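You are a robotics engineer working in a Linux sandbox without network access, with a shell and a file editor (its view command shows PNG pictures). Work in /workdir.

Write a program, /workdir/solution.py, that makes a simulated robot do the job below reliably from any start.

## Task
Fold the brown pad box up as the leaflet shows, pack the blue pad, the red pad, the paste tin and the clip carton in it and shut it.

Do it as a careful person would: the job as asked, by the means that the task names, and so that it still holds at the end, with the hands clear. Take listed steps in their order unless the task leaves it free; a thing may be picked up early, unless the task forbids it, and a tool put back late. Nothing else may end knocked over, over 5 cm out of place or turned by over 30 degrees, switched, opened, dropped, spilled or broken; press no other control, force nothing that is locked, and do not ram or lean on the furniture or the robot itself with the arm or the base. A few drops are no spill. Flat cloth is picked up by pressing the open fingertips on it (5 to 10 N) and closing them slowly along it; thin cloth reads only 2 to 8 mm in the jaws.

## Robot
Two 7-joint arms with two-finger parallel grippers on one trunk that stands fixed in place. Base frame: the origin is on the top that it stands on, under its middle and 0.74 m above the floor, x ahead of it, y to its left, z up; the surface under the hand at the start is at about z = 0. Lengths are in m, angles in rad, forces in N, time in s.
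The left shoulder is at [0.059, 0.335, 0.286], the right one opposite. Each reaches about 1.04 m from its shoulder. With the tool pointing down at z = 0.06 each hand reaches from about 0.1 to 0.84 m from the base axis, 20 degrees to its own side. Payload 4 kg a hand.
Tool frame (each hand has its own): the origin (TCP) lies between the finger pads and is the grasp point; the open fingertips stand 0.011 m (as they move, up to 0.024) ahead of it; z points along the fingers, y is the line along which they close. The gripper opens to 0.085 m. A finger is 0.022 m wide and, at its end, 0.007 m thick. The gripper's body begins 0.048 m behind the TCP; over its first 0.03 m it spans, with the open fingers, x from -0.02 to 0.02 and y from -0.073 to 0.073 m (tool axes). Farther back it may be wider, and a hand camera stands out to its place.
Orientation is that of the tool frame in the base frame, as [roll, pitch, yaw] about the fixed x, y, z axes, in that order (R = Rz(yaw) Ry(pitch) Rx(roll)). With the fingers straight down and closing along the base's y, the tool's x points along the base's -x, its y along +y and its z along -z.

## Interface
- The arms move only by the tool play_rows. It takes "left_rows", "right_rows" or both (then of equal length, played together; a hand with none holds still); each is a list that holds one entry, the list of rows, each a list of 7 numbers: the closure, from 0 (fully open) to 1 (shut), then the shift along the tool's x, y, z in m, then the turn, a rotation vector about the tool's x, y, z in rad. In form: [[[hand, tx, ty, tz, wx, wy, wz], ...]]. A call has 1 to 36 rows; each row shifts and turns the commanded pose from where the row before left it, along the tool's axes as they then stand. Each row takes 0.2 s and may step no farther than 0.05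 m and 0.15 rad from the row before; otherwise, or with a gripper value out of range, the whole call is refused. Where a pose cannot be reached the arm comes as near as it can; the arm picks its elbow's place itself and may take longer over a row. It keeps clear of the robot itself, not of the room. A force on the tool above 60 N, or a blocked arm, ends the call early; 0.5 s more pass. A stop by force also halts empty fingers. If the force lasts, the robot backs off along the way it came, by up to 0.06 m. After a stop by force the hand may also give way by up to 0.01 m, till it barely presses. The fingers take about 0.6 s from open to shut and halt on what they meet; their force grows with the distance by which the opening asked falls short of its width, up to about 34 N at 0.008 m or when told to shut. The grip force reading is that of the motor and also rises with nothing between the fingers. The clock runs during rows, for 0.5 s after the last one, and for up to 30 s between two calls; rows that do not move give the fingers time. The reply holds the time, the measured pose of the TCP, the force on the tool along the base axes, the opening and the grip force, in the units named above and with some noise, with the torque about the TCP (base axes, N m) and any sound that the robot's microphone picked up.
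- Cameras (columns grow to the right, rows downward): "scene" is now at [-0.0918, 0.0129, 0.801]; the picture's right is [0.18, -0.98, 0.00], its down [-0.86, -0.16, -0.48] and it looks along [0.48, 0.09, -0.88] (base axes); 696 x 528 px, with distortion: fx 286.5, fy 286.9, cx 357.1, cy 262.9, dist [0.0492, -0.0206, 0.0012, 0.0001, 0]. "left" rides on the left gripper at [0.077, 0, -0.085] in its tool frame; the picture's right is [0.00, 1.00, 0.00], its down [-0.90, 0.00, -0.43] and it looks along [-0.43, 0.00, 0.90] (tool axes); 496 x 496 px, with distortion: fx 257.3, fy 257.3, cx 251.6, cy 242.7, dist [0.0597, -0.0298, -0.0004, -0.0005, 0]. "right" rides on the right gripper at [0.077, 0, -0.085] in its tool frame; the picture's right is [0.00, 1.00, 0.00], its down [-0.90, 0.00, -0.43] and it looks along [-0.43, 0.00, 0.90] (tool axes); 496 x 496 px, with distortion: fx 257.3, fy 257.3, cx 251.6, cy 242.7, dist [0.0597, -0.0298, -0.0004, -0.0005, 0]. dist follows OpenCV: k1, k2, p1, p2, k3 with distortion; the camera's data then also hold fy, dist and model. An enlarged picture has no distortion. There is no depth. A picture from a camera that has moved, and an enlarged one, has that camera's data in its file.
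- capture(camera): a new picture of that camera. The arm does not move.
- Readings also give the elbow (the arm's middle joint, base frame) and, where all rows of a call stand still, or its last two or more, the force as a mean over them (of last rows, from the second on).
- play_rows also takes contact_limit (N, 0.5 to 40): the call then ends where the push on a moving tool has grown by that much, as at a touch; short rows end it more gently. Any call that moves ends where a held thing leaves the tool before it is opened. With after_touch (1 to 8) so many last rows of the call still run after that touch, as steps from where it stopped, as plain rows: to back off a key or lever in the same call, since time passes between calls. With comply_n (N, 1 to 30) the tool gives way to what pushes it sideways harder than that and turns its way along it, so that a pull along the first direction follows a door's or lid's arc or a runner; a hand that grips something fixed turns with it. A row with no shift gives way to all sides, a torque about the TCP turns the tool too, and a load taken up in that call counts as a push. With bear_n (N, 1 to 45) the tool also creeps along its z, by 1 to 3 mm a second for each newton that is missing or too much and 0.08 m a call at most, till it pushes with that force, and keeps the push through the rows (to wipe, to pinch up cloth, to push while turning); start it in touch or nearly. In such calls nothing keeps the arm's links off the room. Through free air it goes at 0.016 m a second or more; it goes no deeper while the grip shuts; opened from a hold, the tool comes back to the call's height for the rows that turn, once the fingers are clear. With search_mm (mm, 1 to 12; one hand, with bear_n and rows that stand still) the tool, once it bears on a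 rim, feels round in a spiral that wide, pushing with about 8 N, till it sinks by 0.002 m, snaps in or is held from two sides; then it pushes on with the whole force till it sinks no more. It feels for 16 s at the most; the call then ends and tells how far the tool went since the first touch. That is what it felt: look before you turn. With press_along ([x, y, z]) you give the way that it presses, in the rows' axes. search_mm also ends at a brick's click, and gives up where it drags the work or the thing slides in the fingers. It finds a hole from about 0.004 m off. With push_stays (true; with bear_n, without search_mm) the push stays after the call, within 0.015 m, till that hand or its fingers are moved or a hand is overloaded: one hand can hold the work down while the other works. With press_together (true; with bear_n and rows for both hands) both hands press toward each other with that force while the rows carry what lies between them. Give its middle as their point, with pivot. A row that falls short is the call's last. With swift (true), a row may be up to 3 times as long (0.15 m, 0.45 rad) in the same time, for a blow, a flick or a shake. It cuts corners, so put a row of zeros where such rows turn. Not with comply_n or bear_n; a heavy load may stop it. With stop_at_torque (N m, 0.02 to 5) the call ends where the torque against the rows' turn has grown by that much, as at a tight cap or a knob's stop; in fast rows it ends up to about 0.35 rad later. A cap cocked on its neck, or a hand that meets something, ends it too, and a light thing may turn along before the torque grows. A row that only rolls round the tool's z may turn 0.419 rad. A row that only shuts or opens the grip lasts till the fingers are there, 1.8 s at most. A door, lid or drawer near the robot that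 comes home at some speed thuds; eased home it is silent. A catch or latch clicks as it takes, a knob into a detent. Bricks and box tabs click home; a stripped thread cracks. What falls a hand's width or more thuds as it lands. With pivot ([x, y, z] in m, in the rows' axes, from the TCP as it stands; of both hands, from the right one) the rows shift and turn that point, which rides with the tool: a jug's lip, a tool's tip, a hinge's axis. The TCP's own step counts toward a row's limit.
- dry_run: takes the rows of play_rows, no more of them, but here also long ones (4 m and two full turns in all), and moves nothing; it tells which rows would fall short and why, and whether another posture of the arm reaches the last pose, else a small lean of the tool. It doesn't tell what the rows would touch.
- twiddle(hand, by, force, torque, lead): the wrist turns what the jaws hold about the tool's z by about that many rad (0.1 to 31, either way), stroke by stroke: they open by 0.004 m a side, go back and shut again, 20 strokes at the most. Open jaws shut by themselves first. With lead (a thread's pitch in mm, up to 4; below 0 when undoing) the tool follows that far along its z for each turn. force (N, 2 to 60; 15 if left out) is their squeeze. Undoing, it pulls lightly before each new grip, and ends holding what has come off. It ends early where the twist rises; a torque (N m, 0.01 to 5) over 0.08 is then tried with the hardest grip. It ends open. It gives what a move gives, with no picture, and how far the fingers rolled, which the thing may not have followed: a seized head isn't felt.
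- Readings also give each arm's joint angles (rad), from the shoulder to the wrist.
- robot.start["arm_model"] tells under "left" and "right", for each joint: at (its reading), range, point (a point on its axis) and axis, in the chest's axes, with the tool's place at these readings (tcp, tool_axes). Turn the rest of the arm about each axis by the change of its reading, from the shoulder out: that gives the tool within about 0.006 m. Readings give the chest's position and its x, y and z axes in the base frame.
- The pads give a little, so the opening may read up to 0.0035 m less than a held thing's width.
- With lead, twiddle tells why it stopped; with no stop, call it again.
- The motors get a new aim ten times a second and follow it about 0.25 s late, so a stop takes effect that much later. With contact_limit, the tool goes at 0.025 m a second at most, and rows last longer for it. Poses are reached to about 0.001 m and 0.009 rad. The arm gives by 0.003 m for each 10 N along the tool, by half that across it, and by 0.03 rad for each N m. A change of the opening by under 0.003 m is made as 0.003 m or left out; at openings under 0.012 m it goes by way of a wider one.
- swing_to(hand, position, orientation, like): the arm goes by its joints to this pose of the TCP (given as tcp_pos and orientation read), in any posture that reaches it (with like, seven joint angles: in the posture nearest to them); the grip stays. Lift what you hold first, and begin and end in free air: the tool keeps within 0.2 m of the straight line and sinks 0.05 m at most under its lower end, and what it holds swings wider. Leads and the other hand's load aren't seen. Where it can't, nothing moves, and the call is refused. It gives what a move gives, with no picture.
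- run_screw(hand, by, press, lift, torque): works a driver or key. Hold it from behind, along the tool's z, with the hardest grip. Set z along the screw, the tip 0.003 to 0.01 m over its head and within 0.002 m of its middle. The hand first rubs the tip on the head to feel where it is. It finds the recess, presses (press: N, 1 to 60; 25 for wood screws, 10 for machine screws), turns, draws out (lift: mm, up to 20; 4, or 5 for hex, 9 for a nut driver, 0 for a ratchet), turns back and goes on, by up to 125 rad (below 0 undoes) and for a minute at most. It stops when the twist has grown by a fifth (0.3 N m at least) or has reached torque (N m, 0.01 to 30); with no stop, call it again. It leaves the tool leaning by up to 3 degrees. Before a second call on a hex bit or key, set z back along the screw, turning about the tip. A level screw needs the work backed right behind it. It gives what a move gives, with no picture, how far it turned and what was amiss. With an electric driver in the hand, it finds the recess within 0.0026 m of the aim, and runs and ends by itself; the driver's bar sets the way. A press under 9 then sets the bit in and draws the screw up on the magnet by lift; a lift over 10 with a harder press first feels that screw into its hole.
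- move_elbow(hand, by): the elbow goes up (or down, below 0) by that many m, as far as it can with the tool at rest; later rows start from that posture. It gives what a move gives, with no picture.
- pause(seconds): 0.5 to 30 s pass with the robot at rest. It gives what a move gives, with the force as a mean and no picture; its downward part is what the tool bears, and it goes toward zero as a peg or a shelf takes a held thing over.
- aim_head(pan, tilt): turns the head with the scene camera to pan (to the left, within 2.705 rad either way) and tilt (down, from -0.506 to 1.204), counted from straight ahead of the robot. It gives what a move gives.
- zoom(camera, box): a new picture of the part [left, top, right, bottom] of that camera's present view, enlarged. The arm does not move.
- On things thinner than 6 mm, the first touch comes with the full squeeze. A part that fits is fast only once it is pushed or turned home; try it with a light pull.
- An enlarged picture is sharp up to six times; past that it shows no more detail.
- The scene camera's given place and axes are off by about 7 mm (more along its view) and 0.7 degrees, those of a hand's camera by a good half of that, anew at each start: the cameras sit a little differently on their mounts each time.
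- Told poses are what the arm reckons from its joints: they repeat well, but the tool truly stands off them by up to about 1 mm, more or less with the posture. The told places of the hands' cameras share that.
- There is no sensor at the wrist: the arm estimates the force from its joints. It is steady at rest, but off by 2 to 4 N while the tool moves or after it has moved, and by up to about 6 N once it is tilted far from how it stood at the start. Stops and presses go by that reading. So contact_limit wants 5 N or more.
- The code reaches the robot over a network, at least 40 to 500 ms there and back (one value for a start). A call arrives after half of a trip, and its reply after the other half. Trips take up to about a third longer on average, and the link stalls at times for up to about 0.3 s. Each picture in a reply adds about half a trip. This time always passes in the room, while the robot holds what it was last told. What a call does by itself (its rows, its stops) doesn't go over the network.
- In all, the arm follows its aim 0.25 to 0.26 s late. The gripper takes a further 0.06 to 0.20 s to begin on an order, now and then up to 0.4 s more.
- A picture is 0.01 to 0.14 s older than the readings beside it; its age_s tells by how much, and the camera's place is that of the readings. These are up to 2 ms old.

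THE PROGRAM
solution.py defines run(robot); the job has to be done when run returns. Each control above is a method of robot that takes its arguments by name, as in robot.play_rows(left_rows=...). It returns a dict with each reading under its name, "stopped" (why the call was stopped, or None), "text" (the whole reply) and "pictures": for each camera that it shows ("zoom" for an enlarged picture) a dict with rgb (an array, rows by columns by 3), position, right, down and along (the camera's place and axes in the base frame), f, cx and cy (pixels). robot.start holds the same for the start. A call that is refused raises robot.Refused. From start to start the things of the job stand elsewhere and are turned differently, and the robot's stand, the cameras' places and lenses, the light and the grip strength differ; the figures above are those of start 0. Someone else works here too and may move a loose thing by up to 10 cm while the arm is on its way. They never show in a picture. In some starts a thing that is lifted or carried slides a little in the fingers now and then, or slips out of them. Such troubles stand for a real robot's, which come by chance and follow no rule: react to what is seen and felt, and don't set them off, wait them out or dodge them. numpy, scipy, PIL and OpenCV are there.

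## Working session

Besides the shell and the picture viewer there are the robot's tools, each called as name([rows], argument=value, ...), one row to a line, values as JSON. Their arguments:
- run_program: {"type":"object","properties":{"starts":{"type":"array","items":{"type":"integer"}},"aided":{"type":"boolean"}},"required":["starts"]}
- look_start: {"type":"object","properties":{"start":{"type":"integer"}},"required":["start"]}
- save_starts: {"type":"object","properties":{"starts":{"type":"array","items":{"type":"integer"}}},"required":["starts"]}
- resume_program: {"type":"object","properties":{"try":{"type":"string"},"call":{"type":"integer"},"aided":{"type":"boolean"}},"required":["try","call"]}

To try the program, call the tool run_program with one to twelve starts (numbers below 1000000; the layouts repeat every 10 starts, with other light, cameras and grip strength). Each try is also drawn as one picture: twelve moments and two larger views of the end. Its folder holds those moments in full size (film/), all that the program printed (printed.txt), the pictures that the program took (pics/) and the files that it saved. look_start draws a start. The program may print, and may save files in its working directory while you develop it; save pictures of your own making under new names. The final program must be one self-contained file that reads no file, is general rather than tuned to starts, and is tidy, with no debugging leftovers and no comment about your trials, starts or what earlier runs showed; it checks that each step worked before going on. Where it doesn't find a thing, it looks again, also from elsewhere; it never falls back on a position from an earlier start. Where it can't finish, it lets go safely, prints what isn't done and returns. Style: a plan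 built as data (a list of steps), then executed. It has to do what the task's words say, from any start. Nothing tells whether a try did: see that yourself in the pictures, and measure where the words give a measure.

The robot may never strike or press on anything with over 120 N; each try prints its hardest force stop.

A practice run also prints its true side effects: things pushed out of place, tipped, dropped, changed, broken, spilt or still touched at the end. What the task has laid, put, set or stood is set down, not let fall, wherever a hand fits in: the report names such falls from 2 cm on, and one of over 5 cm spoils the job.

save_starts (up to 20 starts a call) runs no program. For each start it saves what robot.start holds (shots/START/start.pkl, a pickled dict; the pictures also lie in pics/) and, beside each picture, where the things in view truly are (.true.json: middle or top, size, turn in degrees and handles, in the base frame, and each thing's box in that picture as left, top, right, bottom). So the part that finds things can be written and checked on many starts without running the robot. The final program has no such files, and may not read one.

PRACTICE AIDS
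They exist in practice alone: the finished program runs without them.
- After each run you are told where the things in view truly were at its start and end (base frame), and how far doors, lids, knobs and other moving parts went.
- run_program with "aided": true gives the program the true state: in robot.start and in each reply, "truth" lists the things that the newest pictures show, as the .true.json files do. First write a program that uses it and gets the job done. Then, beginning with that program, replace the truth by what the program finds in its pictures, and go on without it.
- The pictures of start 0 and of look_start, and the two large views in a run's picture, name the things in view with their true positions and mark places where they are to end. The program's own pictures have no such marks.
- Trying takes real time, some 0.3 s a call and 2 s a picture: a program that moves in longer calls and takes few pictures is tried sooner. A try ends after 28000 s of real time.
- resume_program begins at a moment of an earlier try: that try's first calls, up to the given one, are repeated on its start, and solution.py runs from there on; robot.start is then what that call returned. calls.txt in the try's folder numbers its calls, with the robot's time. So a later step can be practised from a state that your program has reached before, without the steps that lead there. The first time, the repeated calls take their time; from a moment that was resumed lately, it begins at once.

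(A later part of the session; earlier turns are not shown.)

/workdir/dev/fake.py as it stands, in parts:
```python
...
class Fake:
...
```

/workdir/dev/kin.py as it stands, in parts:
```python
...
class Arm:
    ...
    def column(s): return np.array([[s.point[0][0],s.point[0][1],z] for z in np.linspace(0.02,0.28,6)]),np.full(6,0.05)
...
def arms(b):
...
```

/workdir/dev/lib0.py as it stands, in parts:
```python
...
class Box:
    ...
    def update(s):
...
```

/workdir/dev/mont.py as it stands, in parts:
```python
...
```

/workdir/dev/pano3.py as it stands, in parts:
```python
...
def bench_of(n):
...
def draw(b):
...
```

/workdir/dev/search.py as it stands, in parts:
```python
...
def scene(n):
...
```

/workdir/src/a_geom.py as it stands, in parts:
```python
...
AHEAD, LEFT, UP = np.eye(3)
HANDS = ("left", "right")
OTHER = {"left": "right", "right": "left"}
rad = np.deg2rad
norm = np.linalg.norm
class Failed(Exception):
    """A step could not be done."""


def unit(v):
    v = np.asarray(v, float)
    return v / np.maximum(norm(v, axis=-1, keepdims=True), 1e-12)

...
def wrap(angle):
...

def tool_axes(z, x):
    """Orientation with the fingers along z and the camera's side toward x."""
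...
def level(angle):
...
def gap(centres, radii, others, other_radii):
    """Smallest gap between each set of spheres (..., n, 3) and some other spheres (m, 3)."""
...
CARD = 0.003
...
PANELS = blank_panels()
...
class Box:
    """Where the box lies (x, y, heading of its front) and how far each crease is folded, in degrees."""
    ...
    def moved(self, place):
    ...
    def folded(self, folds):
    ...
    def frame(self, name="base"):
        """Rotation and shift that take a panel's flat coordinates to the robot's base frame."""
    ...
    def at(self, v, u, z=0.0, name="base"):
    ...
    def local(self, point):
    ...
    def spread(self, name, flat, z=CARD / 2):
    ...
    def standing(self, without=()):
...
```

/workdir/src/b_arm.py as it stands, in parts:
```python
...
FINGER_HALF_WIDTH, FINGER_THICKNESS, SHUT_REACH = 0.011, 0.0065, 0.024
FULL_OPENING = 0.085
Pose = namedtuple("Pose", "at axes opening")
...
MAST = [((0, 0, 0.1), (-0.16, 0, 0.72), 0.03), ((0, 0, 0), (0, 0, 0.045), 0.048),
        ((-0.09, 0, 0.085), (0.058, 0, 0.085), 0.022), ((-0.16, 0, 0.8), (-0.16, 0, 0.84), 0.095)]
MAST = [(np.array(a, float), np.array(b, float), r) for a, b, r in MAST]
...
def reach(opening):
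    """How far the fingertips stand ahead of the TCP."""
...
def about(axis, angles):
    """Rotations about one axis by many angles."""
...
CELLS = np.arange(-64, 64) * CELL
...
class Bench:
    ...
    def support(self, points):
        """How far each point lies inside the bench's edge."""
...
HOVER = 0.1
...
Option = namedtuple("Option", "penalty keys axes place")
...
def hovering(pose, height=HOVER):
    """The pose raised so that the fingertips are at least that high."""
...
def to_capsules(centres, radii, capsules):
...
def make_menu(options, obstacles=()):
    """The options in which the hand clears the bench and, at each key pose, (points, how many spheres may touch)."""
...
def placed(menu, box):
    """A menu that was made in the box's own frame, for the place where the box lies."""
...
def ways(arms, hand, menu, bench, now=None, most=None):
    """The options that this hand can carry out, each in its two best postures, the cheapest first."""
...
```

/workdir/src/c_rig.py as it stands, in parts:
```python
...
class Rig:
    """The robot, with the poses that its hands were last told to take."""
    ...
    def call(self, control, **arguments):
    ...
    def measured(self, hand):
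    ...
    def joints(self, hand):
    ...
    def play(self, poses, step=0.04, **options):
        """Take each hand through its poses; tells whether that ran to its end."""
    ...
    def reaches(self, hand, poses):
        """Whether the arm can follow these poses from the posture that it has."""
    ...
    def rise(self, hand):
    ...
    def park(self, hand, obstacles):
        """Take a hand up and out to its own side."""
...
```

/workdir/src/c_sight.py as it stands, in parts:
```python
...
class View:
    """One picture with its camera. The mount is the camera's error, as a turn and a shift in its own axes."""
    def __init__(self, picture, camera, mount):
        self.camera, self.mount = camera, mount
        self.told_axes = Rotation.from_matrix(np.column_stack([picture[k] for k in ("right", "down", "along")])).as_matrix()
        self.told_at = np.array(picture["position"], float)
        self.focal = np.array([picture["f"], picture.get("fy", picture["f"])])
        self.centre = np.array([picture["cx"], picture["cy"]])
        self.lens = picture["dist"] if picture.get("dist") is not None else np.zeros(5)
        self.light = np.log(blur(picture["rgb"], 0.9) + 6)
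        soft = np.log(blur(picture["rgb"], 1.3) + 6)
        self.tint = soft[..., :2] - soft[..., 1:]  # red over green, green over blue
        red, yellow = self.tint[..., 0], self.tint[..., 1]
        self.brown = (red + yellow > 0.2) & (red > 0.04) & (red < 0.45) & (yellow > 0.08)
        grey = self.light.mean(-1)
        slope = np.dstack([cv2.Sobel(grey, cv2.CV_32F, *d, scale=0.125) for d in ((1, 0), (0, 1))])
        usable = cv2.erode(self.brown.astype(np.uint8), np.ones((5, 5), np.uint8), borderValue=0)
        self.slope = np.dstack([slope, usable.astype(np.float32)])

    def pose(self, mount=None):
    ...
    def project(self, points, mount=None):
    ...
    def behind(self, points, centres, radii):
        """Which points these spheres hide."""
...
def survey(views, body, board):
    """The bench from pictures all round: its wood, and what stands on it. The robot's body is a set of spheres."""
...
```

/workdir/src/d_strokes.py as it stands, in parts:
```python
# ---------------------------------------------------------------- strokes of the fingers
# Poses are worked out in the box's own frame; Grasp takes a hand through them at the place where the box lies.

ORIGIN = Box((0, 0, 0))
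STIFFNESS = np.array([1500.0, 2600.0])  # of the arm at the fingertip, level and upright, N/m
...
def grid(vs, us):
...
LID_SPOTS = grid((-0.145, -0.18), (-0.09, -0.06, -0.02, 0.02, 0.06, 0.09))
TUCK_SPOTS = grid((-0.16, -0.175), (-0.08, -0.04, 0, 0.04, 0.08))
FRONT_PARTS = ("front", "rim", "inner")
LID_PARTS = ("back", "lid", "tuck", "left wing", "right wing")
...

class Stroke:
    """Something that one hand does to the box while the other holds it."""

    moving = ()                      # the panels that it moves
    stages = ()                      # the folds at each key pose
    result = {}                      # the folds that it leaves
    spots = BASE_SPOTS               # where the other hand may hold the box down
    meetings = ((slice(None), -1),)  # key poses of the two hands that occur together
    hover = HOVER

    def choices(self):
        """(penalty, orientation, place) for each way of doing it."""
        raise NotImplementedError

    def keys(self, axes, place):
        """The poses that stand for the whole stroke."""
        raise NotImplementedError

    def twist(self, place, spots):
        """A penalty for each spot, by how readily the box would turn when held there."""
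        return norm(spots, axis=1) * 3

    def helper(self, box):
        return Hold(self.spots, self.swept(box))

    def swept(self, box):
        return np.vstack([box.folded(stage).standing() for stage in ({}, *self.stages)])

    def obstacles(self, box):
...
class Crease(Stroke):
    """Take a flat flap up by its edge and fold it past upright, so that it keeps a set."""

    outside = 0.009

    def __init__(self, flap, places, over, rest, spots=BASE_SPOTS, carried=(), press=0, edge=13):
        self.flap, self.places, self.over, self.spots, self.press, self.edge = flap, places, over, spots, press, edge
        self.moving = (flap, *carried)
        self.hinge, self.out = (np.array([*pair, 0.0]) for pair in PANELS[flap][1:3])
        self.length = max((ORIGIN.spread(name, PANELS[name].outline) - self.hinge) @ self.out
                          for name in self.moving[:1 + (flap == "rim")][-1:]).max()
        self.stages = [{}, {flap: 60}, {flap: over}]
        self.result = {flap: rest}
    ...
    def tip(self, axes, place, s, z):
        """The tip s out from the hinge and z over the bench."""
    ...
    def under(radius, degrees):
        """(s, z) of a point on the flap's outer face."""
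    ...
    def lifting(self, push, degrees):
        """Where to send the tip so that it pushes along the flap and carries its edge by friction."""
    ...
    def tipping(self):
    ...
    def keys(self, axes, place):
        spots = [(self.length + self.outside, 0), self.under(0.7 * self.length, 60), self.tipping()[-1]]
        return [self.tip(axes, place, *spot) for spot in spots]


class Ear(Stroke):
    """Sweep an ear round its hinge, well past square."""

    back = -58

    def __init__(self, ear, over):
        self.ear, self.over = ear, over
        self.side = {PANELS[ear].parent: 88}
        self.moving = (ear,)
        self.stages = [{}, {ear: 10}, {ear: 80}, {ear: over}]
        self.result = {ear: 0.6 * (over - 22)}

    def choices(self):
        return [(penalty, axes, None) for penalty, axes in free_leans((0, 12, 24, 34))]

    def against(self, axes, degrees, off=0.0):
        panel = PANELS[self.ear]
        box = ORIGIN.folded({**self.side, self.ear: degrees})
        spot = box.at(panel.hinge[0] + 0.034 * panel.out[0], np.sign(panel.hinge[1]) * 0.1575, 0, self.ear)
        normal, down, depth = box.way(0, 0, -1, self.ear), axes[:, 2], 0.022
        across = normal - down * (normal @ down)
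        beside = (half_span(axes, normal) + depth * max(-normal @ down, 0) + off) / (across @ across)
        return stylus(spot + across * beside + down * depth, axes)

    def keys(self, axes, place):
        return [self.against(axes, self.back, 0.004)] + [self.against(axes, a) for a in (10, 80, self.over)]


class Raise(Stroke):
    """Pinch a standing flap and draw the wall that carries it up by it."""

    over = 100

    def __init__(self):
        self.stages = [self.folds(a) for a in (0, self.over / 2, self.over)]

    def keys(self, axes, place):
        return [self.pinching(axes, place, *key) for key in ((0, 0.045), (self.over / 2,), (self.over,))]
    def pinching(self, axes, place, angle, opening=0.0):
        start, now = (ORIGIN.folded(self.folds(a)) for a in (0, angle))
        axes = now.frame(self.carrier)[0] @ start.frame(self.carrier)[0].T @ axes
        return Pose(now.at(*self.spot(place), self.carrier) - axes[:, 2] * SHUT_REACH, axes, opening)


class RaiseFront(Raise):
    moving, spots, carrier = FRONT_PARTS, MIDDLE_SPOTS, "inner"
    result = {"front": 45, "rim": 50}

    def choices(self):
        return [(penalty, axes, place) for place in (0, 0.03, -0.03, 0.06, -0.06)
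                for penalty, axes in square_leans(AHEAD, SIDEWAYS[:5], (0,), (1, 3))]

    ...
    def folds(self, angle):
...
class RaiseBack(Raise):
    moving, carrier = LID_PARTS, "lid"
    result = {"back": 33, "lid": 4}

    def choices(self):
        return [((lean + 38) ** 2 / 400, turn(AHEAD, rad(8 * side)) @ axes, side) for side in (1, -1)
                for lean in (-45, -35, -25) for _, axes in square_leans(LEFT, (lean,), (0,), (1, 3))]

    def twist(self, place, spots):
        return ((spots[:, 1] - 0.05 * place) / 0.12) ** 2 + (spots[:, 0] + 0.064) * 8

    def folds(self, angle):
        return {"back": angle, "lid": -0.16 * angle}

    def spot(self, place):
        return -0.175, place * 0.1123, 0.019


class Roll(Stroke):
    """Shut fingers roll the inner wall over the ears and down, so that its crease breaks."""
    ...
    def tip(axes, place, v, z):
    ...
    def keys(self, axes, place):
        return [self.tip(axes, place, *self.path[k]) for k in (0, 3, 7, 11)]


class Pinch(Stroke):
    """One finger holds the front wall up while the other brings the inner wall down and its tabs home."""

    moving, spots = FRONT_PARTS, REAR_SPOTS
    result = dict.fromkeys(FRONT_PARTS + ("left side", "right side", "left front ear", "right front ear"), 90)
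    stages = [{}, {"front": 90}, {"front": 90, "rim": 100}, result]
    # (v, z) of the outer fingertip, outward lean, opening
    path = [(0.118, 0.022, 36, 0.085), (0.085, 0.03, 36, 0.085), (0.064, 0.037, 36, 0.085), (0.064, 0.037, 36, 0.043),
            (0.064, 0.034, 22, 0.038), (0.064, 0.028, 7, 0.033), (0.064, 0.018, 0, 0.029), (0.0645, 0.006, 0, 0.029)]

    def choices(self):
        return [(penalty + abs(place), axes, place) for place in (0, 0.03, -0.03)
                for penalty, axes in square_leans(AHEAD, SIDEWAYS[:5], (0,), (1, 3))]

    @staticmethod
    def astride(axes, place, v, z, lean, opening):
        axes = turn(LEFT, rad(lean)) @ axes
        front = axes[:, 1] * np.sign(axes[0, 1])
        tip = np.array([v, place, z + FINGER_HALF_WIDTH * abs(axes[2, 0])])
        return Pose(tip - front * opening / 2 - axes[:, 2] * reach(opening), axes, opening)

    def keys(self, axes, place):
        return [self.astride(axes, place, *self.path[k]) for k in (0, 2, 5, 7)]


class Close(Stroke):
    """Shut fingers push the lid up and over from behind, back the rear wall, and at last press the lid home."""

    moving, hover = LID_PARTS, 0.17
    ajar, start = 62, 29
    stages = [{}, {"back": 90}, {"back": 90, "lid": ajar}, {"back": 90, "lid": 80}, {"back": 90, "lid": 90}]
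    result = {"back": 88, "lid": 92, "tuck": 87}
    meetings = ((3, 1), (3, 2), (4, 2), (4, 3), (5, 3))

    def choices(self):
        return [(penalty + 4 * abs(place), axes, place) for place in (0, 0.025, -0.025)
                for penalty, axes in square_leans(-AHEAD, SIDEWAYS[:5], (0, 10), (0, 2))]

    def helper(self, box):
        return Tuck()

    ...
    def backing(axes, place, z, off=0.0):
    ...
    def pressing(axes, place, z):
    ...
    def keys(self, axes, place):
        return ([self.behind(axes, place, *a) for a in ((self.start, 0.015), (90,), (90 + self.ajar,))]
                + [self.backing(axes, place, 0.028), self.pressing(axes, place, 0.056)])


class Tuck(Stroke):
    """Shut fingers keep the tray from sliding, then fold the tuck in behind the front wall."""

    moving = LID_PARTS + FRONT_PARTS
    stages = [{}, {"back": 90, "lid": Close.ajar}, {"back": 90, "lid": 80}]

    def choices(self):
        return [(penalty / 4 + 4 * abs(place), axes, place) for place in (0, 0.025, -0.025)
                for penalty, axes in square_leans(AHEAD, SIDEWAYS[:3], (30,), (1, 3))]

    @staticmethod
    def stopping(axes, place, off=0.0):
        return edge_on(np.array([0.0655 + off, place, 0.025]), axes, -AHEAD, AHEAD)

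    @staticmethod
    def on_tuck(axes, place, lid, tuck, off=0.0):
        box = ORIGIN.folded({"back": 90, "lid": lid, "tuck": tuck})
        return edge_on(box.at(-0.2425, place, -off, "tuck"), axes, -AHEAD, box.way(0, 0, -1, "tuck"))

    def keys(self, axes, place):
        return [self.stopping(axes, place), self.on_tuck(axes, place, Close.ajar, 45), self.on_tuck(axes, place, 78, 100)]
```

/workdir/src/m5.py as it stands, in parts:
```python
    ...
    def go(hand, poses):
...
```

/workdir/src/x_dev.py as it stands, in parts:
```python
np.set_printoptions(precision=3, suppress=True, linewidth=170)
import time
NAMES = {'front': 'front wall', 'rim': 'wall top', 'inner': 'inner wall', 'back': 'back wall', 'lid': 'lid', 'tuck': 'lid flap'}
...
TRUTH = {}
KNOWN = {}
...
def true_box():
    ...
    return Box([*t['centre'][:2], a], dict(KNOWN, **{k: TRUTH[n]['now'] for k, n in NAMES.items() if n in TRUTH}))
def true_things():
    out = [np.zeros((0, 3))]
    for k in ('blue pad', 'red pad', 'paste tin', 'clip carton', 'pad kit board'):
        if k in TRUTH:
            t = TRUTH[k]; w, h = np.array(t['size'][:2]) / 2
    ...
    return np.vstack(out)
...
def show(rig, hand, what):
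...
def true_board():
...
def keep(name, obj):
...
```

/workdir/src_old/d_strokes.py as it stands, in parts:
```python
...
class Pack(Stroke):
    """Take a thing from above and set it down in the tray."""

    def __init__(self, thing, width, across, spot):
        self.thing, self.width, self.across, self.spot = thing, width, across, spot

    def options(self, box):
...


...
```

View /tmp/p.png

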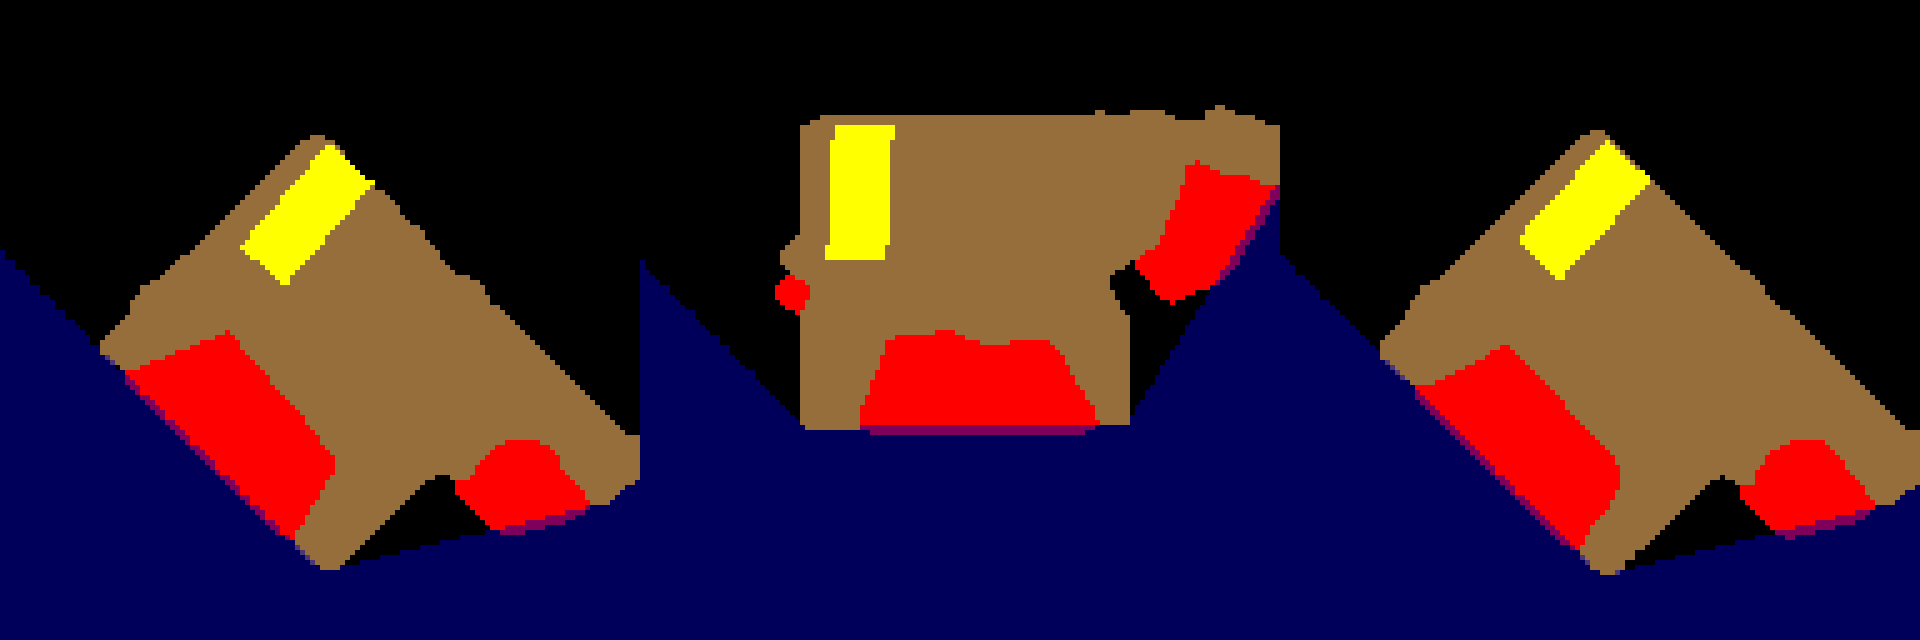

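```bash
cd /workdir; python3 - <<'E'
s=open('src/d_strokes.py').read()
def rep(a,b,n=1):
    global s
    assert s.count(a)>=1,a
    s=s.replace(a,b,n)
rep('''# Poses are worked out in the box's own frame; Grasp takes a hand through them at the place where the box lies.
''','''# Poses are worked out in the box's own frame; a Hand goes through them at the place where the box lies.
''')
rep('''class Stroke:
    """Something''','''class Hand:
    """One hand at work on the box in a chosen way, with poses and forces in the box's own frame."""

    def __init__(self, job, way):
        self.job, self.rig, self.name = job, job.rig, way.hand
        self.axes, self.place, self.keys = way.option.axes, way.option.place, way.option.keys

    def world(self, poses):
        rotation, shift = self.job.box.frame()
        return [Pose(rotation @ pose.at + shift, rotation @ pose.axes, pose.opening) for pose in poses]

    def move(self, *poses, **options):
        ended = self.rig.move(self.name, *self.world(poses), **options)
        show(self.rig, self.name, sys._getframe(1).f_code.co_name[:4] + str(sys._getframe(1).f_lineno))  #D
        if not ended:
            raise Stuck(f"the {self.name} hand was stopped")

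    def shift(self, by, **options):
        self.rig.shift(self.name, self.job.box.way(*by), **options)

    def grip(self, opening):
        self.rig.grip(self.name, opening)

    def bear(self, push, idle=None):
        self.rig.bear(self.name, push, idle)

    def force(self):
        return self.rig.force(self.name) @ self.job.box.frame()[0]

    def lag(self):
        return self.rig.lag(self.name) @ self.job.box.frame()[0]

    def opening(self):
        return self.rig.measured(self.name).opening


class Stroke:
    """Something''')
rep('''    hover = HOVER

    def choices''','''    hover = HOVER
    hold = 35                        # the push of the hand that holds, N

    def perform(self, hand, helper):
        raise NotImplementedError

    def settle(self, helper):
        """The other hand takes hold."""
        spot = helper.keys[1]
        helper.move(*[spot._replace(at=spot.at + UP * height) for height in (0.012, 0.002)])
        helper.bear(self.hold)

    def choices''')
rep('''    outside = 0.009
''','''    outside, hold = 0.009, 40
''')
rep('''        return [self.tip(axes, place, *spot) for spot in spots]

''','''        return [self.tip(axes, place, *spot) for spot in spots]

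    def follow(self, hand, spots, beyond):
        hand.move(*[self.tip(hand.axes, hand.place, s + beyond, z) for s, z in spots])

    def lift(self, hand, push):
        """Carry the edge up by friction. Tells how far beyond its expected place the edge lies, or None if it slipped."""
        outside, pushing = self.length + self.outside, self.length - push / STIFFNESS[0]
        self.follow(hand, [(outside, 0.014), (outside, 0.003), (outside - 0.002, -0.003), (self.length, -0.003),
                           (pushing, -0.003), (pushing, -0.003)], 0)
        beyond = hand.lag() @ self.out - push / STIFFNESS[0]
        for angles in ((2, 2), (3, 3), (9, 15), (21, 27, 33)):
            self.follow(hand, [self.lifting(push, a) for a in angles], beyond)
            felt = hand.force() @ (self.out * np.cos(rad(angles[-1])) + UP * np.sin(rad(angles[-1])))
            if felt < 0.3 * push:
                return None
            s, z = self.lifting(push, angles[-1]) + [beyond + hand.lag() @ self.out, hand.lag()[2]]
            beyond -= np.clip((push - felt) / 1800, -0.002, 0.004)
        self.follow(hand, [self.lifting(push, a) for a in (40, 47, 54, 60)], beyond)
        return float(np.clip(s - np.sqrt(max(self.length ** 2 - z ** 2, 0)), -0.003, 0.003))

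    def perform(self, hand, helper):
        for push in self.edge * np.array([1, 1.25, 1.5]):
            beyond = self.lift(hand, push)
            if beyond is not None:
                break
            hand.shift(UP * 0.006)
        else:
            raise Stuck(f"the {self.flap} slipped off the fingertip")
        print('   beyond', beyond)  #D
        # The flap stays a little raised, so the tip can now come under it.
        self.follow(hand, [(self.length + 0.005, z) for z in (self.lifting(self.edge, 60)[1], 0.003)], beyond)
        idle = hand.force()[2]
        depth = self.length * np.sin(rad(22)) - 0.004
        scoop = [np.subtract(self.under(self.length - 0.003, a), (0, depth)) for a in range(22, 60, 7)]
        self.follow(hand, scoop + self.tipping(), beyond)
        if self.press:
            hand.bear(self.press, idle)
        self.follow(hand, self.tipping()[::-2] + [(0.03, 0.7 * self.length)], beyond)

''')
rep('''    back = -58

''','''    back, hold = -58, 28

''')
rep('''[self.against(axes, a) for a in (10, 80, self.over)]
''','''[self.against(axes, a) for a in (10, 80, self.over)]

    def perform(self, hand, helper):
        hand.move(hand.keys[1], *[self.against(hand.axes, a) for a in np.linspace(-45, self.over, 15)])
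        hand.move(*[self.against(hand.axes, a) for a in np.linspace(self.over, 75, 5)[1:]], self.against(hand.axes, 70, 0.004))
''')
rep('''axes[:, 2] * SHUT_REACH, axes, opening)

''','''axes[:, 2] * SHUT_REACH, axes, opening)

    def perform(self, hand, helper):
        hand.move(*[self.pinching(hand.axes, hand.place, 0, w) for w in (0.045, 0.03, 0.015, 0.005, 0, 0, 0)])
        hand.move(*[self.pinching(hand.axes, hand.place, a) for a in np.linspace(0, self.over, 13)])
        hand.move(*[self.pinching(hand.axes, hand.place, a) for a in np.linspace(0.9, 0.6, 4) * self.over])
        hand.grip(0.04)
        hand.shift(-0.04 * self.pinching(hand.axes, hand.place, 0.6 * self.over).axes[:, 2])

''')
rep('''for k in (0, 3, 7, 11)]
''','''for k in (0, 3, 7, 11)]

    def perform(self, hand, helper):
        hand.move(hand.keys[1])
        hand.move(*[self.tip(hand.axes, hand.place, *spot) for spot in self.path[:9]], step=0.007)
        for spot in self.path[9:]:
            hand.move(self.tip(hand.axes, hand.place, *spot), step=0.006)
            if hand.force()[2] > 25:
                break
        hand.move(*[self.tip(hand.axes, hand.place, *spot) for spot in self.path[9:3:-1]], step=0.01)
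''')
rep('''    result = dict.fromkeys(FRONT_PARTS +''','''    hold = 30
    result = dict.fromkeys(FRONT_PARTS +''')
rep('''for k in (0, 2, 5, 7)]
''','''for k in (0, 2, 5, 7)]

    def perform(self, hand, helper):
        def astride(*spot):
            return self.astride(hand.axes, hand.place, *spot)

        hand.move(hand.keys[1])
        for a, b in zip(self.path, self.path[1:]):
            hand.move(*[astride(*spot) for spot in np.linspace(a, b, 7)[1:]])
        hand.move(*[astride(0.0655, 0.006, 0, w) for w in np.repeat((0.022, 0.016, 0.01), 3)])
        hand.grip(0)
        # Rocking the hand lifts the inner wall a little, so that its tabs pass over the base.
        for lean in (5, 10, 0, 10, 15, 0):
            if hand.opening() < 0.012:
                break
            hand.move(*[astride(0.0655, 0.006, lean, hand.opening())._replace(opening=0)] * 3)
        hand.grip(0.035)
''')
rep('''self.pressing(axes, place, 0.056)])
''','''self.pressing(axes, place, 0.056)])

    def settle(self, helper):
        near = Tuck.stopping(helper.axes, helper.place, 0.01)
        helper.move(hovering(near), near, helper.keys[1])

    def perform(self, hand, helper):
        rear, front = (hand.axes, hand.place), (helper.axes, helper.place)
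        hand.move(hand.keys[1], *[self.behind(*rear, a) for a in np.linspace(self.start, 120, 16)])
        out = Tuck.stopping(*front, 0.06)
        helper.move(out)
        hand.move(*[self.behind(*rear, a) for a in np.linspace(120, 90 + self.ajar, 10)])
        hand.job.look({"back": 90, "lid": self.ajar}, ("tuck",))
        tuck = hand.job.box.folds["tuck"]
        over = Tuck.on_tuck(*front, self.ajar, tuck, 0.012)
        helper.move(out._replace(at=np.append(out.at[:2], over.at[2])), over,
                    Tuck.on_tuck(*front, self.ajar + 2, tuck + 10), step=0.015)
        hand.move(self.behind(*rear, 90 + self.ajar, 0.008), self.backing(*rear, 0.08, 0.015),
                  self.backing(*rear, 0.028, 0.015), step=0.02)
        hand.move(self.backing(*rear, 0.028, -0.003), step=0.005)
        for spot in Tuck.path:
            helper.move(Tuck.on_tuck(*front, *spot), step=0.004)
        helper.shift(AHEAD * 0.001)
        hand.move(self.backing(*rear, 0.028, 0.006), self.backing(*rear, 0.075, 0.006),
                  self.pressing(*rear, 0.075), self.pressing(*rear, 0.056))
        helper.shift((0.03, 0, 0.005))
        hand.move(self.pressing(*rear, 0.043), step=0.002)
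        hand.move(self.pressing(*rear, 0.055), step=0.003)
''')
rep('''{"back": 90, "lid": 80}]

    def choices(self):
        return [(penalty / 4''','''{"back": 90, "lid": 80}]
    # (lid, tuck, how far the tip is sent into the card)
    path = [(64, 70, -0.002), (65, 85, -0.004), (66, 100, -0.006), (70, 102, -0.007), (74, 102, -0.007), (78, 100, -0.007)]

    def choices(self):
        return [(penalty / 4''')
s+='''
# ---------------------------------------------------------------- sliding the box and carrying things

def detour(start, goal, room, scale, count=24):
    """A short path of even steps along which room(points) stays above zero, as far as it can; and its cost."""
    random = np.random.default_rng(0)
    blend = np.maximum(1 - np.abs(np.linspace(0, 4, 25)[:, None] - np.arange(5)), 0)
    corners = np.linspace(start, goal, 5)
    for scatter in np.geomspace(0.25, 0.005, 40):
        trials = corners + blend[::6, 1:4] @ random.normal(0, scatter, (60, 3, len(start))) / scale
        trials[0] = corners
        paths = blend @ trials
        steps = norm(np.diff(paths, axis=1) * scale, axis=-1)
        costs = np.sqrt(24 * (steps ** 2).sum(1)) + 60 * np.maximum(-room(paths), 0).mean(1)
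        corners = trials[costs.argmin()]
    along = np.append(0, np.cumsum(steps[costs.argmin()]))
    even = np.linspace(0, along[-1], count + 1)
    return np.column_stack([np.interp(even, along, column) for column in paths[costs.argmin()].T]), costs.min()


def scattered(points, places):
    """Points of the box, for many places of it."""
    return points @ np.swapaxes(about(UP, places[..., 2]), -1, -2) + places[..., None, :] * [1, 1, 0]


class Slide(Stroke):
    """Open fingers press on the box and take it through some places."""

    opening, push = 0.06, 7

    def __init__(self, box, places):
        self.steps = [Box([*box.local(Box(place).at(0, 0))[:2], place[2] - box.place[2]]) for place in places]
        self.spots = grid((-0.03, 0.0, 0.03), (-0.07, -0.035, 0, 0.035, 0.07))
        if not len(box.standing()):
            self.spots += grid((0.07, 0.11, -0.07, -0.11, -0.15, -0.19), (-0.08, -0.04, 0, 0.04, 0.08))

    def choices(self):
        return [(4 * norm(np.add(spot, (0.04, 0))), tool_axes(-UP, level(a)), spot)
                for spot in self.spots for a in np.arange(8) * np.pi / 4]

    def keys(self, axes, place):
        return [Pose(step.at(*place, CARD + reach(self.opening)), step.frame()[0] @ axes, self.opening) for step in self.steps]

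    def obstacles(self, box):
        return [(box.standing(), 0)] * 2

    def perform(self, hand, helper):
        first = hand.keys[1]
        hand.move(*[first._replace(at=first.at + UP * height) for height in (0.012, 0.004, 0.004)])
        hand.bear(self.push, hand.force()[2])
        depth = hand.rig.aim[hand.name].at[2] - first.at[2]
        hand.move(*[key._replace(at=key.at + UP * depth) for key in hand.keys[1:]], step=0.012)


Thing = namedtuple("Thing", "at heading")  # the middle of its underside, and the direction of its length


class Pack:
    """Take a thing from above and set it down in the tray."""

    def __init__(self, name, width, lengthwise, spot):
        self.name, self.width, self.spot = name, width, spot
        self.cameras = (0, np.pi) if lengthwise else (np.pi / 2, -np.pi / 2)
        self.round = name == "paste tin"

    def holding(self, at, camera, opening=0.0):
        """The grip on the thing when its underside is at a point."""
        return Pose(at + UP * (reach(self.width) + 0.002), tool_axes(-UP, level(camera)), opening)

    def taking(self, thing, camera):
        return self.holding(thing.at, camera, min(self.width + 0.022, FULL_OPENING))

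    def path(self, arms, hand, bench, thing, box):
        """The way of the thing's underside: low, but over the wall of the tray."""
        lid = box.standing(set(PANELS) - set(LID_PARTS))
        keep_off = [(np.array(spot), distance) for spot, distance in (
            ((0.03, 0, 0), 0.13), ((-0.05, 0, 0), 0.13), (arms[hand].column[0], 0.23), (arms[OTHER[hand]].column[0], 0.16))]

        def room(points):
            points = points @ np.eye(2, 3)
            to_lid = gap(points[..., None, :], 0.0, lid[lid[:, 2] > 0.04] * [1, 1, 0], 0.0)
            return np.min([norm(points - spot, axis=-1) - distance for spot, distance in keep_off]
                          + [bench.support(points) - 0.05, to_lid - 0.075], 0)

        points = detour(thing.at[:2], box.at(*self.spot)[:2], room, 1.0, 12)[0] @ np.eye(2, 3)
        outside = (np.abs(box.local(points)[:, :2]) - [0.066, 0.121]).max(1)
        points[:, 2] = np.where(outside < 0.11, 0.052, 0.04)
        return points

    def menu(self, arms, hand, bench, thing, box):
        points, options = self.path(arms, hand, bench, thing, box), []
        along = np.linspace(0, 1, len(points))
        picks = np.arange(8) * np.pi / 4 if self.round else np.add(self.cameras, thing.heading)
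        for pick, put, extra, timing in itertools.product(picks, self.cameras, (0, -1, 1), (1, 0.5, 2)):
            spin = wrap(box.place[2] + np.pi / 2 + put - pick) + 2 * np.pi * extra
            if abs(spin) < 4.5:
                take = self.taking(thing, pick)
                carried = [self.holding(point, pick + spin * f ** timing, self.width) for point, f in zip(points, along)]
                keys = [hovering(take, 0.12), take, *carried, self.holding(box.at(*self.spot, CARD), pick + spin, self.width)]
                options.append(Option(0.15 * abs(spin) + 0.2 * abs(np.log(timing)), keys, None, pick - thing.heading))
        return make_menu(options)._replace(first=8)
'''
open('src/d_strokes.py','w').write(s)
s=open('src/a_geom.py').read()
rep('''    """A step could not be done."""
''','''    """A step could not be done."""


class Stuck(Failed):
    """One try at a step went wrong."""
''')
open('src/a_geom.py','w').write(s)
s=open('src/x_dev.py').read()
rep('import time','import time, sys')
open('src/x_dev.py','w').write(s)
E
cat > src/e_job.py <<'E'

# ---------------------------------------------------------------- the job

def side(name):
    return Crease(name + " side", (0, 0.04, -0.04), 145, 88, carried=(name + " front ear", name + " back ear"), press=25)


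def wing(name):
    return Crease(name + " wing", (0, 0.012, -0.012), 160, 97, LID_SPOTS, press=10)


PLAN = [
    ("fold the left side up", side("left")),
    ("fold the right side up", side("right")),
    ("turn the left front ear in", Ear("left front ear", 150)),
    ("turn the right front ear in", Ear("right front ear", 150)),
    ("turn the left back ear in", Ear("left back ear", 165)),
    ("turn the right back ear in", Ear("right back ear", 165)),
    ("crease the top of the front wall", Crease("rim", (0, 0.03, -0.03), 140, 64, carried=("inner", "front"), edge=20)),
    ("raise the front wall", RaiseFront()),
    ("roll the front wall over the ears", Roll()),
    ("press its tabs into the slots", Pinch()),
    ("fold the left wing of the lid up", wing("left")),
    ("fold the right wing of the lid up", wing("right")),
    ("fold the tuck of the lid up", Crease("tuck", (0, 0.04, -0.04, 0.075, -0.075), 105, 41, TUCK_SPOTS, edge=21)),
    ("raise the back wall", RaiseBack()),
    ("pack the blue pad", Pack("blue pad", 0.045, False, (-0.027, -0.053))),
    ("pack the red pad", Pack("red pad", 0.045, False, (-0.027, 0.053))),
    ("pack the paste tin", Pack("paste tin", 0.044, True, (0.022, 0.055))),
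    ("pack the clip carton", Pack("clip carton", 0.07, True, (0.022, -0.035))),
    ("shut the lid", Close()),
]


def apart(a, b):
    """How far two places of the box differ, as the way that its corners would have to go."""
    return norm(a[..., :2] - b[..., :2], axis=-1) + 0.2 * np.abs(wrap(a[..., 2] - b[..., 2]))


class Job:
    def __init__(self, robot):
        self.rig = Rig(robot)
        self.eyes = Eyes(self.rig)
        self.box, self.things, self.place = None, {}, None

    # ------------------------------------------------------------ looking

    def look(self, folds=None, judged=(), cameras=("scene", *HANDS)):
        self.box = self.box.folded(folds or {})
        pics = self.eyes.look(self.box.points(), cameras)
        note(self, pics, 'look', judged)
        KNOWN.update(self.box.folds)
        self.box = true_box()

    def look_round(self):
        views = self.eyes.panorama()
        self.box = true_box()
        self.things = true_things()
        note(self, views, 'round', ())
        self.rig.bench = survey(views, self.rig.shape(), true_board())

    def calibrate(self, hands):
        """Look at the flat blank from two opposite sides, which shows how the cameras sit on their mounts."""
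        rig, views = self.rig, []
        options = [Option(6 * norm(np.add(spot, (0.03, 0))), [Pose(np.array([*spot, 0.2]) + 0.03 * level(a), tool_axes(-UP, level(a)), 0.0)], None, a)
                   for spot in grid((-0.1, -0.03, 0.04, 0.1), (-0.07, 0, 0.07)) for a in np.arange(12) * np.pi / 6]
        for hand in hands:
            found = ways(rig.arms, hand, placed(make_menu(options), self.box), rig.bench, rig.joints(hand))
            couples = sorted(itertools.combinations(found[:150], 2), key=lambda two: sum(way.cost for way in two)
                             + 2 * np.cos(two[0].option.place - two[1].option.place) + 0.1 * np.abs(two[0].joints - two[1].joints).max())
            for way in couples[0] if couples else ():
                if rig.take_places([way], self.obstacles()):
                    rig.grip(hand, 0)
                    views.append(self.eyes.view(hand))
            rig.park(hand, self.obstacles())
        views += self.eyes.look(self.box.points(), ("scene",))
        note(self, views, 'calib', ())

    def obstacles(self):
        return self.box.standing()

    # ------------------------------------------------------------ choosing

    def pairs(self, stroke, menus, box, count=1, now=False):
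        rig, found = self.rig, []
        work, hold = (placed(menu, box) for menu in menus)
        for hand, other in OTHER.items():
            workers = ways(rig.arms, hand, work, rig.bench, rig.joints(hand) if now else None, 80 if now else 30)
            if workers:
                found += pairs(workers, ways(rig.arms, other, hold, rig.bench, rig.joints(other) if now else None, 300), stroke, count)
        return sorted(found, key=lambda pair: pair[0])[:count]

    def carries(self, pack, box):
        rig, thing = self.rig, self.things[pack.name]
        return sorted((way for hand in HANDS for way in ways(
            rig.arms, hand, pack.menu(rig.arms, hand, rig.bench, thing, box), rig.bench, rig.joints(hand))), key=lambda way: way.cost)

    def choose_place(self):
        """The place for the blank at which every step has room, searched best first with the hardest steps first."""
        bench, box, tests, swept = self.rig.bench, ORIGIN, [], []
        for _, step in PLAN:
            if isinstance(step, Stroke):
                tests.append((step, (step.menu(box), step.helper(box).menu(box))))
                swept.append(step.swept(box))
                box = box.folded(step.result)
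            else:
                tests.append((step, box))
        places = np.array(list(itertools.product(CELLS[24:-24:2], CELLS[16:-16:2], rad(np.arange(-180, 180, 15)))))
        body, flat = (np.vstack([ORIGIN.spread(name, PANELS[name].outline) for name in names]) for names in (("base", "lid"), PANELS))
        places = places[bench.support(scattered(body, places)).min(1) > 0.01]
        margin = bench.margin(scattered(flat, places)).min(1)
        places, margin = places[margin > 0.012], margin[margin > 0.012]
        swept = np.unique(np.round(np.vstack(swept) / 0.03), axis=0) * 0.03
        room = to_capsules(scattered(swept, places), 0, MAST + [arm.column for arm in self.rig.arms.values()])
        far = np.max([norm(places[:, :2] - arm.shoulder[:2], axis=1) for arm in self.rig.arms.values()], 0)
        guess = (2 * apart(places, self.box.place) + 6 * np.maximum(1 - room / 0.14, 0) ** 2
                 + 3 * np.maximum(1 - margin / 0.06, 0) ** 2 + 10 * np.maximum(far - 0.65, 0))
        queue = [(guess[n], len(tests), n, ()) for n in np.flatnonzero(room > 0.04)]
        heapq.heapify(queue)
        trouble = np.array([isinstance(step, (RaiseBack, Close)) + isinstance(step, Stroke) for step, _ in tests], float)
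        count = 0; t0 = time.time(); log = {}  #D
        while queue:
            cost, left, n, passed = heapq.heappop(queue)
            if not left:
                print('place', places[n] * [1, 1, 57.3], 'cost %.1f guess %.1f' % (cost, guess[n]), np.round([log[n, k] for k in range(len(tests))], 1), count, len(places), '%.0fs' % (time.time() - t0))  #D
                return places[n]
            k = max(set(range(len(tests))) - set(passed), key=trouble.__getitem__)
            step, data = tests[k]
            if isinstance(step, Stroke):
                extra = min([pair[0] for pair in self.pairs(step, data, Box(places[n]))], default=np.inf)
            else:
                extra = min([way.cost for way in self.carries(step, data.moved(places[n]))], default=np.inf)
            count += 1; log[n, k] = extra  #D
            extra = max(extra - step.fair, 0)
            trouble[k] += 0.2 * (min(extra, 8) - trouble[k])
            if np.isfinite(extra):
                heapq.heappush(queue, (cost + extra, left - 1, n, (*passed, k)))
        raise Failed("there is no room to work on the box")

    # ------------------------------------------------------------ doing

    def slide(self):
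        """Draw the box to the place chosen for the work."""
        rig = self.rig
        rim = np.vstack([self.box.moved(ORIGIN.place).spread(name, panel.outline) for name, panel in PANELS.items()])
        middles = np.array([[0.0, 0, 0], [-0.12, 0, 0]])

        def room(places):
            return np.minimum(rig.bench.margin(scattered(rim, places)).min(-1) - 0.025,
                              rig.bench.support(scattered(middles, places)).min(-1) - 0.07)

        for _ in range(12):
            here = self.box.place
            if apart(here, self.place) < 0.009:
                return
            spin = wrap(self.place[2] - here[2])
            goals = [np.append(self.place[:2], here[2] + a) for a in (spin, spin - 2 * np.pi * np.sign(spin))[:1 + (abs(spin) > 2)]]
            path = min((detour(here, goal, room, np.array([1, 1, 0.2])) for goal in goals), key=lambda found: found[1])[0]
            if apart(here, self.place) < 0.05:
                path = np.linspace(here, goals[0], 25)
            found = []
            for share in (24, 18, 12, 8, 4, 2):
                stroke = Slide(self.box, path[:share + 1:2])
                menu = placed(stroke.menu(self.box), self.box)
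                found += [(way.cost + (24 - share) / 5, share, stroke, way) for hand in HANDS
                          for way in ways(rig.arms, hand, menu, rig.bench, rig.joints(hand))[:2]]
            for _, share, stroke, way in sorted(found, key=lambda entry: entry[0])[:5]:
                print('slide', here, '->', path[share], share, way.hand, way.option.place, '%.1f' % way.cost)  #D
                hand = Hand(self, way)
                if self.take_places([way]) and rig.reaches(way.hand, hand.world(hand.keys[1:])):
                    self.look()
                    if apart(self.box.place, here) < 0.015:
                        stroke.perform(hand, None)
                        rig.rise(way.hand)
                        self.box = self.box.moved(path[share])
                        self.look()
                    break
            else:
                break
        if apart(self.box.place, self.place) > 0.03:
            raise Failed("the box could not be drawn to a free place")

    def take_places(self, wanted):
        rig = self.rig
        for hand in HANDS:
            rig.rise(hand)
        return rig.take_places(wanted, self.obstacles()) and rig.play({way.hand: [way.start] for way in wanted})

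    def approach(self, stroke):
        """Bring both hands over the box for a stroke, and let one take hold."""
        rig = self.rig
        for _ in range(4):
            planned, shape = self.box.place, self.box.moved(ORIGIN.place)
            found = self.pairs(stroke, (stroke.menu(shape), stroke.helper(shape).menu(shape)), self.box, 5, True)
            print('  costs', ['%.1f' % f[0] for f in found])  #D
            if apart(planned, self.place) > 0.02 and (not found or found[0][0] > stroke.fair + 3):
                self.slide()
                continue
            for _, *two in found:
                print('  ', *['%s z%s x%s %s c%.1f' % (w.hand, w.option.axes[:, 2].round(2), w.option.axes[:, 0].round(1), w.option.place, w.cost) for w in two])  #D
                hands = [Hand(self, way) for way in two]
                if self.take_places(two[::-1]) and all(rig.reaches(hand.name, hand.world(hand.keys[1:])) for hand in hands):
                    self.look()
                    if apart(self.box.place, planned) > 0.015:
                        break
                    stroke.settle(hands[1])
                    self.look(cameras=("scene", hands[0].name))
                    return hands
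            else:
                break
        raise Failed("the arms find no way to the box")

    def fold(self, stroke):
        hand, helper = self.approach(stroke)
        stroke.perform(hand, helper)
        for one in (hand, helper):
            self.rig.rise(one.name)
        self.look(stroke.result, stroke.moving)
        show(self.rig, hand.name, 'REST')  #D

    def pack(self, pack):
        rig = self.rig
        self.things = true_things()
        for way in self.carries(pack, self.box)[:6]:
            print('  ', way.hand, '%.1f' % way.cost)  #D
            hand, keys = way.hand, way.option.keys
            rig.park(OTHER[hand], self.obstacles())
            if self.take_places([way]) and rig.reaches(hand, keys[1:]):
                break
        else:
            raise Failed("no arm can carry it")
        note(self, [self.eyes.view(hand)], 'thing', ())
        self.things = true_things()
        thing = self.things[pack.name]
        take = pack.taking(thing, way.option.place + thing.heading if not pack.round else np.arctan2(*keys[1].axes[1::-1, 0]))
        rig.move(hand, hovering(take, 0.05), take, step=0.02)
        rig.grip(hand, 0); show(rig, hand, 'grip')
        rig.move(hand, *[key._replace(opening=0) for key in keys[2:-1]], step=0.02); show(rig, hand, 'over')
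        self.look()
        rig.move(hand, keys[-1]._replace(opening=0), step=0.01); show(rig, hand, 'down')
        rig.grip(hand, pack.width + 0.008)
        rig.rise(hand)
        self.look()
        t = TRUTH[pack.name]; print(pack.name, self.box.local(np.array(t['centre'])), t['yaw'], t['tilt'])  #D

    def prepare(self):
        self.look_round()
        self.calibrate(("left",))
        self.place = self.choose_place()
        self.eyes.face(Box(self.place).at(-0.05, 0))
        self.slide()
        self.calibrate(HANDS)

    def do(self, step):
        (self.fold if isinstance(step, Stroke) else self.pack)(step)

E
cat >> src/c_sight.py <<'E'


class Eyes:
    """The three cameras."""

    def __init__(self, rig):
        self.rig, self.scene = rig, None
        self.mounts = {camera: np.zeros(6) for camera in ("scene", *HANDS)}

    def view(self, camera):
        return View(self.rig.call("capture", camera=camera)["pictures"][camera], camera, self.mounts[camera])

    def aim(self, pan, tilt):
        self.rig.call("aim_head", pan=float(np.clip(pan, -2.7, 2.7)), tilt=float(min(tilt, 1.2)))
        self.scene = self.view("scene")
        return self.scene

    def face(self, point):
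        away = point - MAST[-1][0]
        return self.aim(np.arctan2(away[1], away[0]), np.arctan2(-away[2], norm(away[:2])))

    def panorama(self):
        return [self.aim(pan, 1.2) for pan in (2.2, 1.2, -2.4, -1.6, -0.8, 0.2)]

    def closeup(self, points):
        """An enlarged picture of the part of the scene that holds these points."""
        uv = self.scene.project(points)
        middle, half = (uv.min(0) + uv.max(0)) / 2, np.ptp(uv, axis=0).max() / 2 + 16
        size = np.array(self.scene.light.shape[1::-1])
        box = np.clip([middle - half, middle + half], 0, size).astype(int)
        return View(self.rig.call("zoom", camera="scene", box=box.ravel().tolist())["pictures"]["zoom"], "scene", self.mounts["scene"])

    def look(self, points, cameras):
        return [self.closeup(points) if camera == "scene" else self.view(camera) for camera in cameras]

E
python3 - <<'E'
s=open('/workdir/src/c_sight.py').read()
s=s.replace("        self.camera, self.mount = camera, mount\n","        self.camera, self.mount = camera, mount\n        self.picture = picture  #D\n")
open('/workdir/src/c_sight.py','w').write(s)
s=open('/workdir/src/d_strokes.py').read()
s=s.replace("    hold = 35                        # the push of the hand that holds, N\n","    hold = 35                        # the push of the hand that holds, N\n    fair = 1.3                       # what it costs where there is plenty of room\n")
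s=s.replace('''    moving, carrier = LID_PARTS, "lid"\n''','''    moving, carrier, fair = LID_PARTS, "lid", 3.2\n''')
s=s.replace('''set it down in the tray."""\n\n''','''set it down in the tray."""\n\n    fair = 2.0\n\n''')
open('/workdir/src/d_strokes.py','w').write(s)
s=open('/workdir/src/x_dev.py').read()
a=s.index('def true_things'); b=s.index('SHORT =')
s=s[:a]+'''def true_things():
    return {k: Thing(np.array([*TRUTH[k]['centre'][:2], TRUTH[k]['foot_top_z'][0]]), rad(TRUTH[k]['yaw'])) for k in ('blue pad', 'red pad', 'paste tin', 'clip carton') if k in TRUTH}
'''+s[b:]
s+='''
def note(job, views, tag, judged):
    import copy
    rig = job.rig
    pics = [(v.camera, dict(v.picture, rgb=cv2.imencode('.png', v.picture['rgb'])[1])) for v in views]
    keep('snap_%04d_%s' % (rig.robot.calls, tag), dict(pics=pics, truth=copy.deepcopy(TRUTH), judged=judged, place=job.box.place, folds=job.box.folds, body=rig.shape(), step=getattr(job, 'doing', None),
         mounts=copy.deepcopy(job.eyes.mounts), reading={k: v for k, v in rig.reading.items() if k not in ('pictures', 'truth', 'text')}))
'''
open('/workdir/src/x_dev.py','w').write(s)
E
cat > dev/place.py <<'E'
import sys; sys.path.insert(0,'/workdir/dev')
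from pano3 import *
for n in map(int,sys.argv[1:]):
    rig=bench_of(n); job=Job(fake.Fake(n)); job.rig=rig; job.box=true_box(); job.things=true_things()
    p=job.choose_place(); im=draw(rig.bench)
    for b,c in ((job.box,(255,255,255)),(Box(p),(0,255,0))):
        for k,q in PANELS.items():
            P=b.spread(k,q.outline); cv2.polylines(im,[np.int32((0.8-0.00625-P[:,1::-1])/0.0025)],True,c)
    for y in (0.335,-0.335): cv2.circle(im,(int((0.8-y)/0.0025),int((0.8-0.059)/0.0025)),24,(255,255,255),-1)
    cv2.circle(im,(320,320),19,(80,80,80),-1)
    cv2.imwrite('/tmp/place%d.png'%n,im)
E
export OMP_NUM_THREADS=1; (timeout 550 python3 dev/place.py 14 17 & timeout 550 python3 dev/place.py 13; wait)
```

```text
place [-0.175 -0.175 45.003] cost 7.5 guess 4.0 [0.6 1.4 0.6 0.7 0.3 1.  1.4 1.9 0.6 0.9 0.2 0.4 2.9 4.3 0.5 0.8 0.7 1.8 1.2] 99 1714 14s
place [  0.375  -0.175 -45.003] cost 1.3 guess 1.2 [0.1 0.5 1.4 0.3 0.1 0.3 0.  1.3 0.3 0.3 0.1 0.1 0.4 1.9 0.4 0.2 0.3 0.5 0.7] 94 1822 26sTraceback (most recent call last):
  File "/workdir/dev/place.py", line 5, in <module>
    p=job.choose_place(); im=draw(rig.bench)
  File "<string>", line 1712, in choose_place
env.Failed: there is no room to work on the box
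```

```bash
cd /workdir; python3 dev/mont.py /tmp/p.png 2 1 /tmp/place13.png /tmp/place14.png
```

```text
(no output)
```

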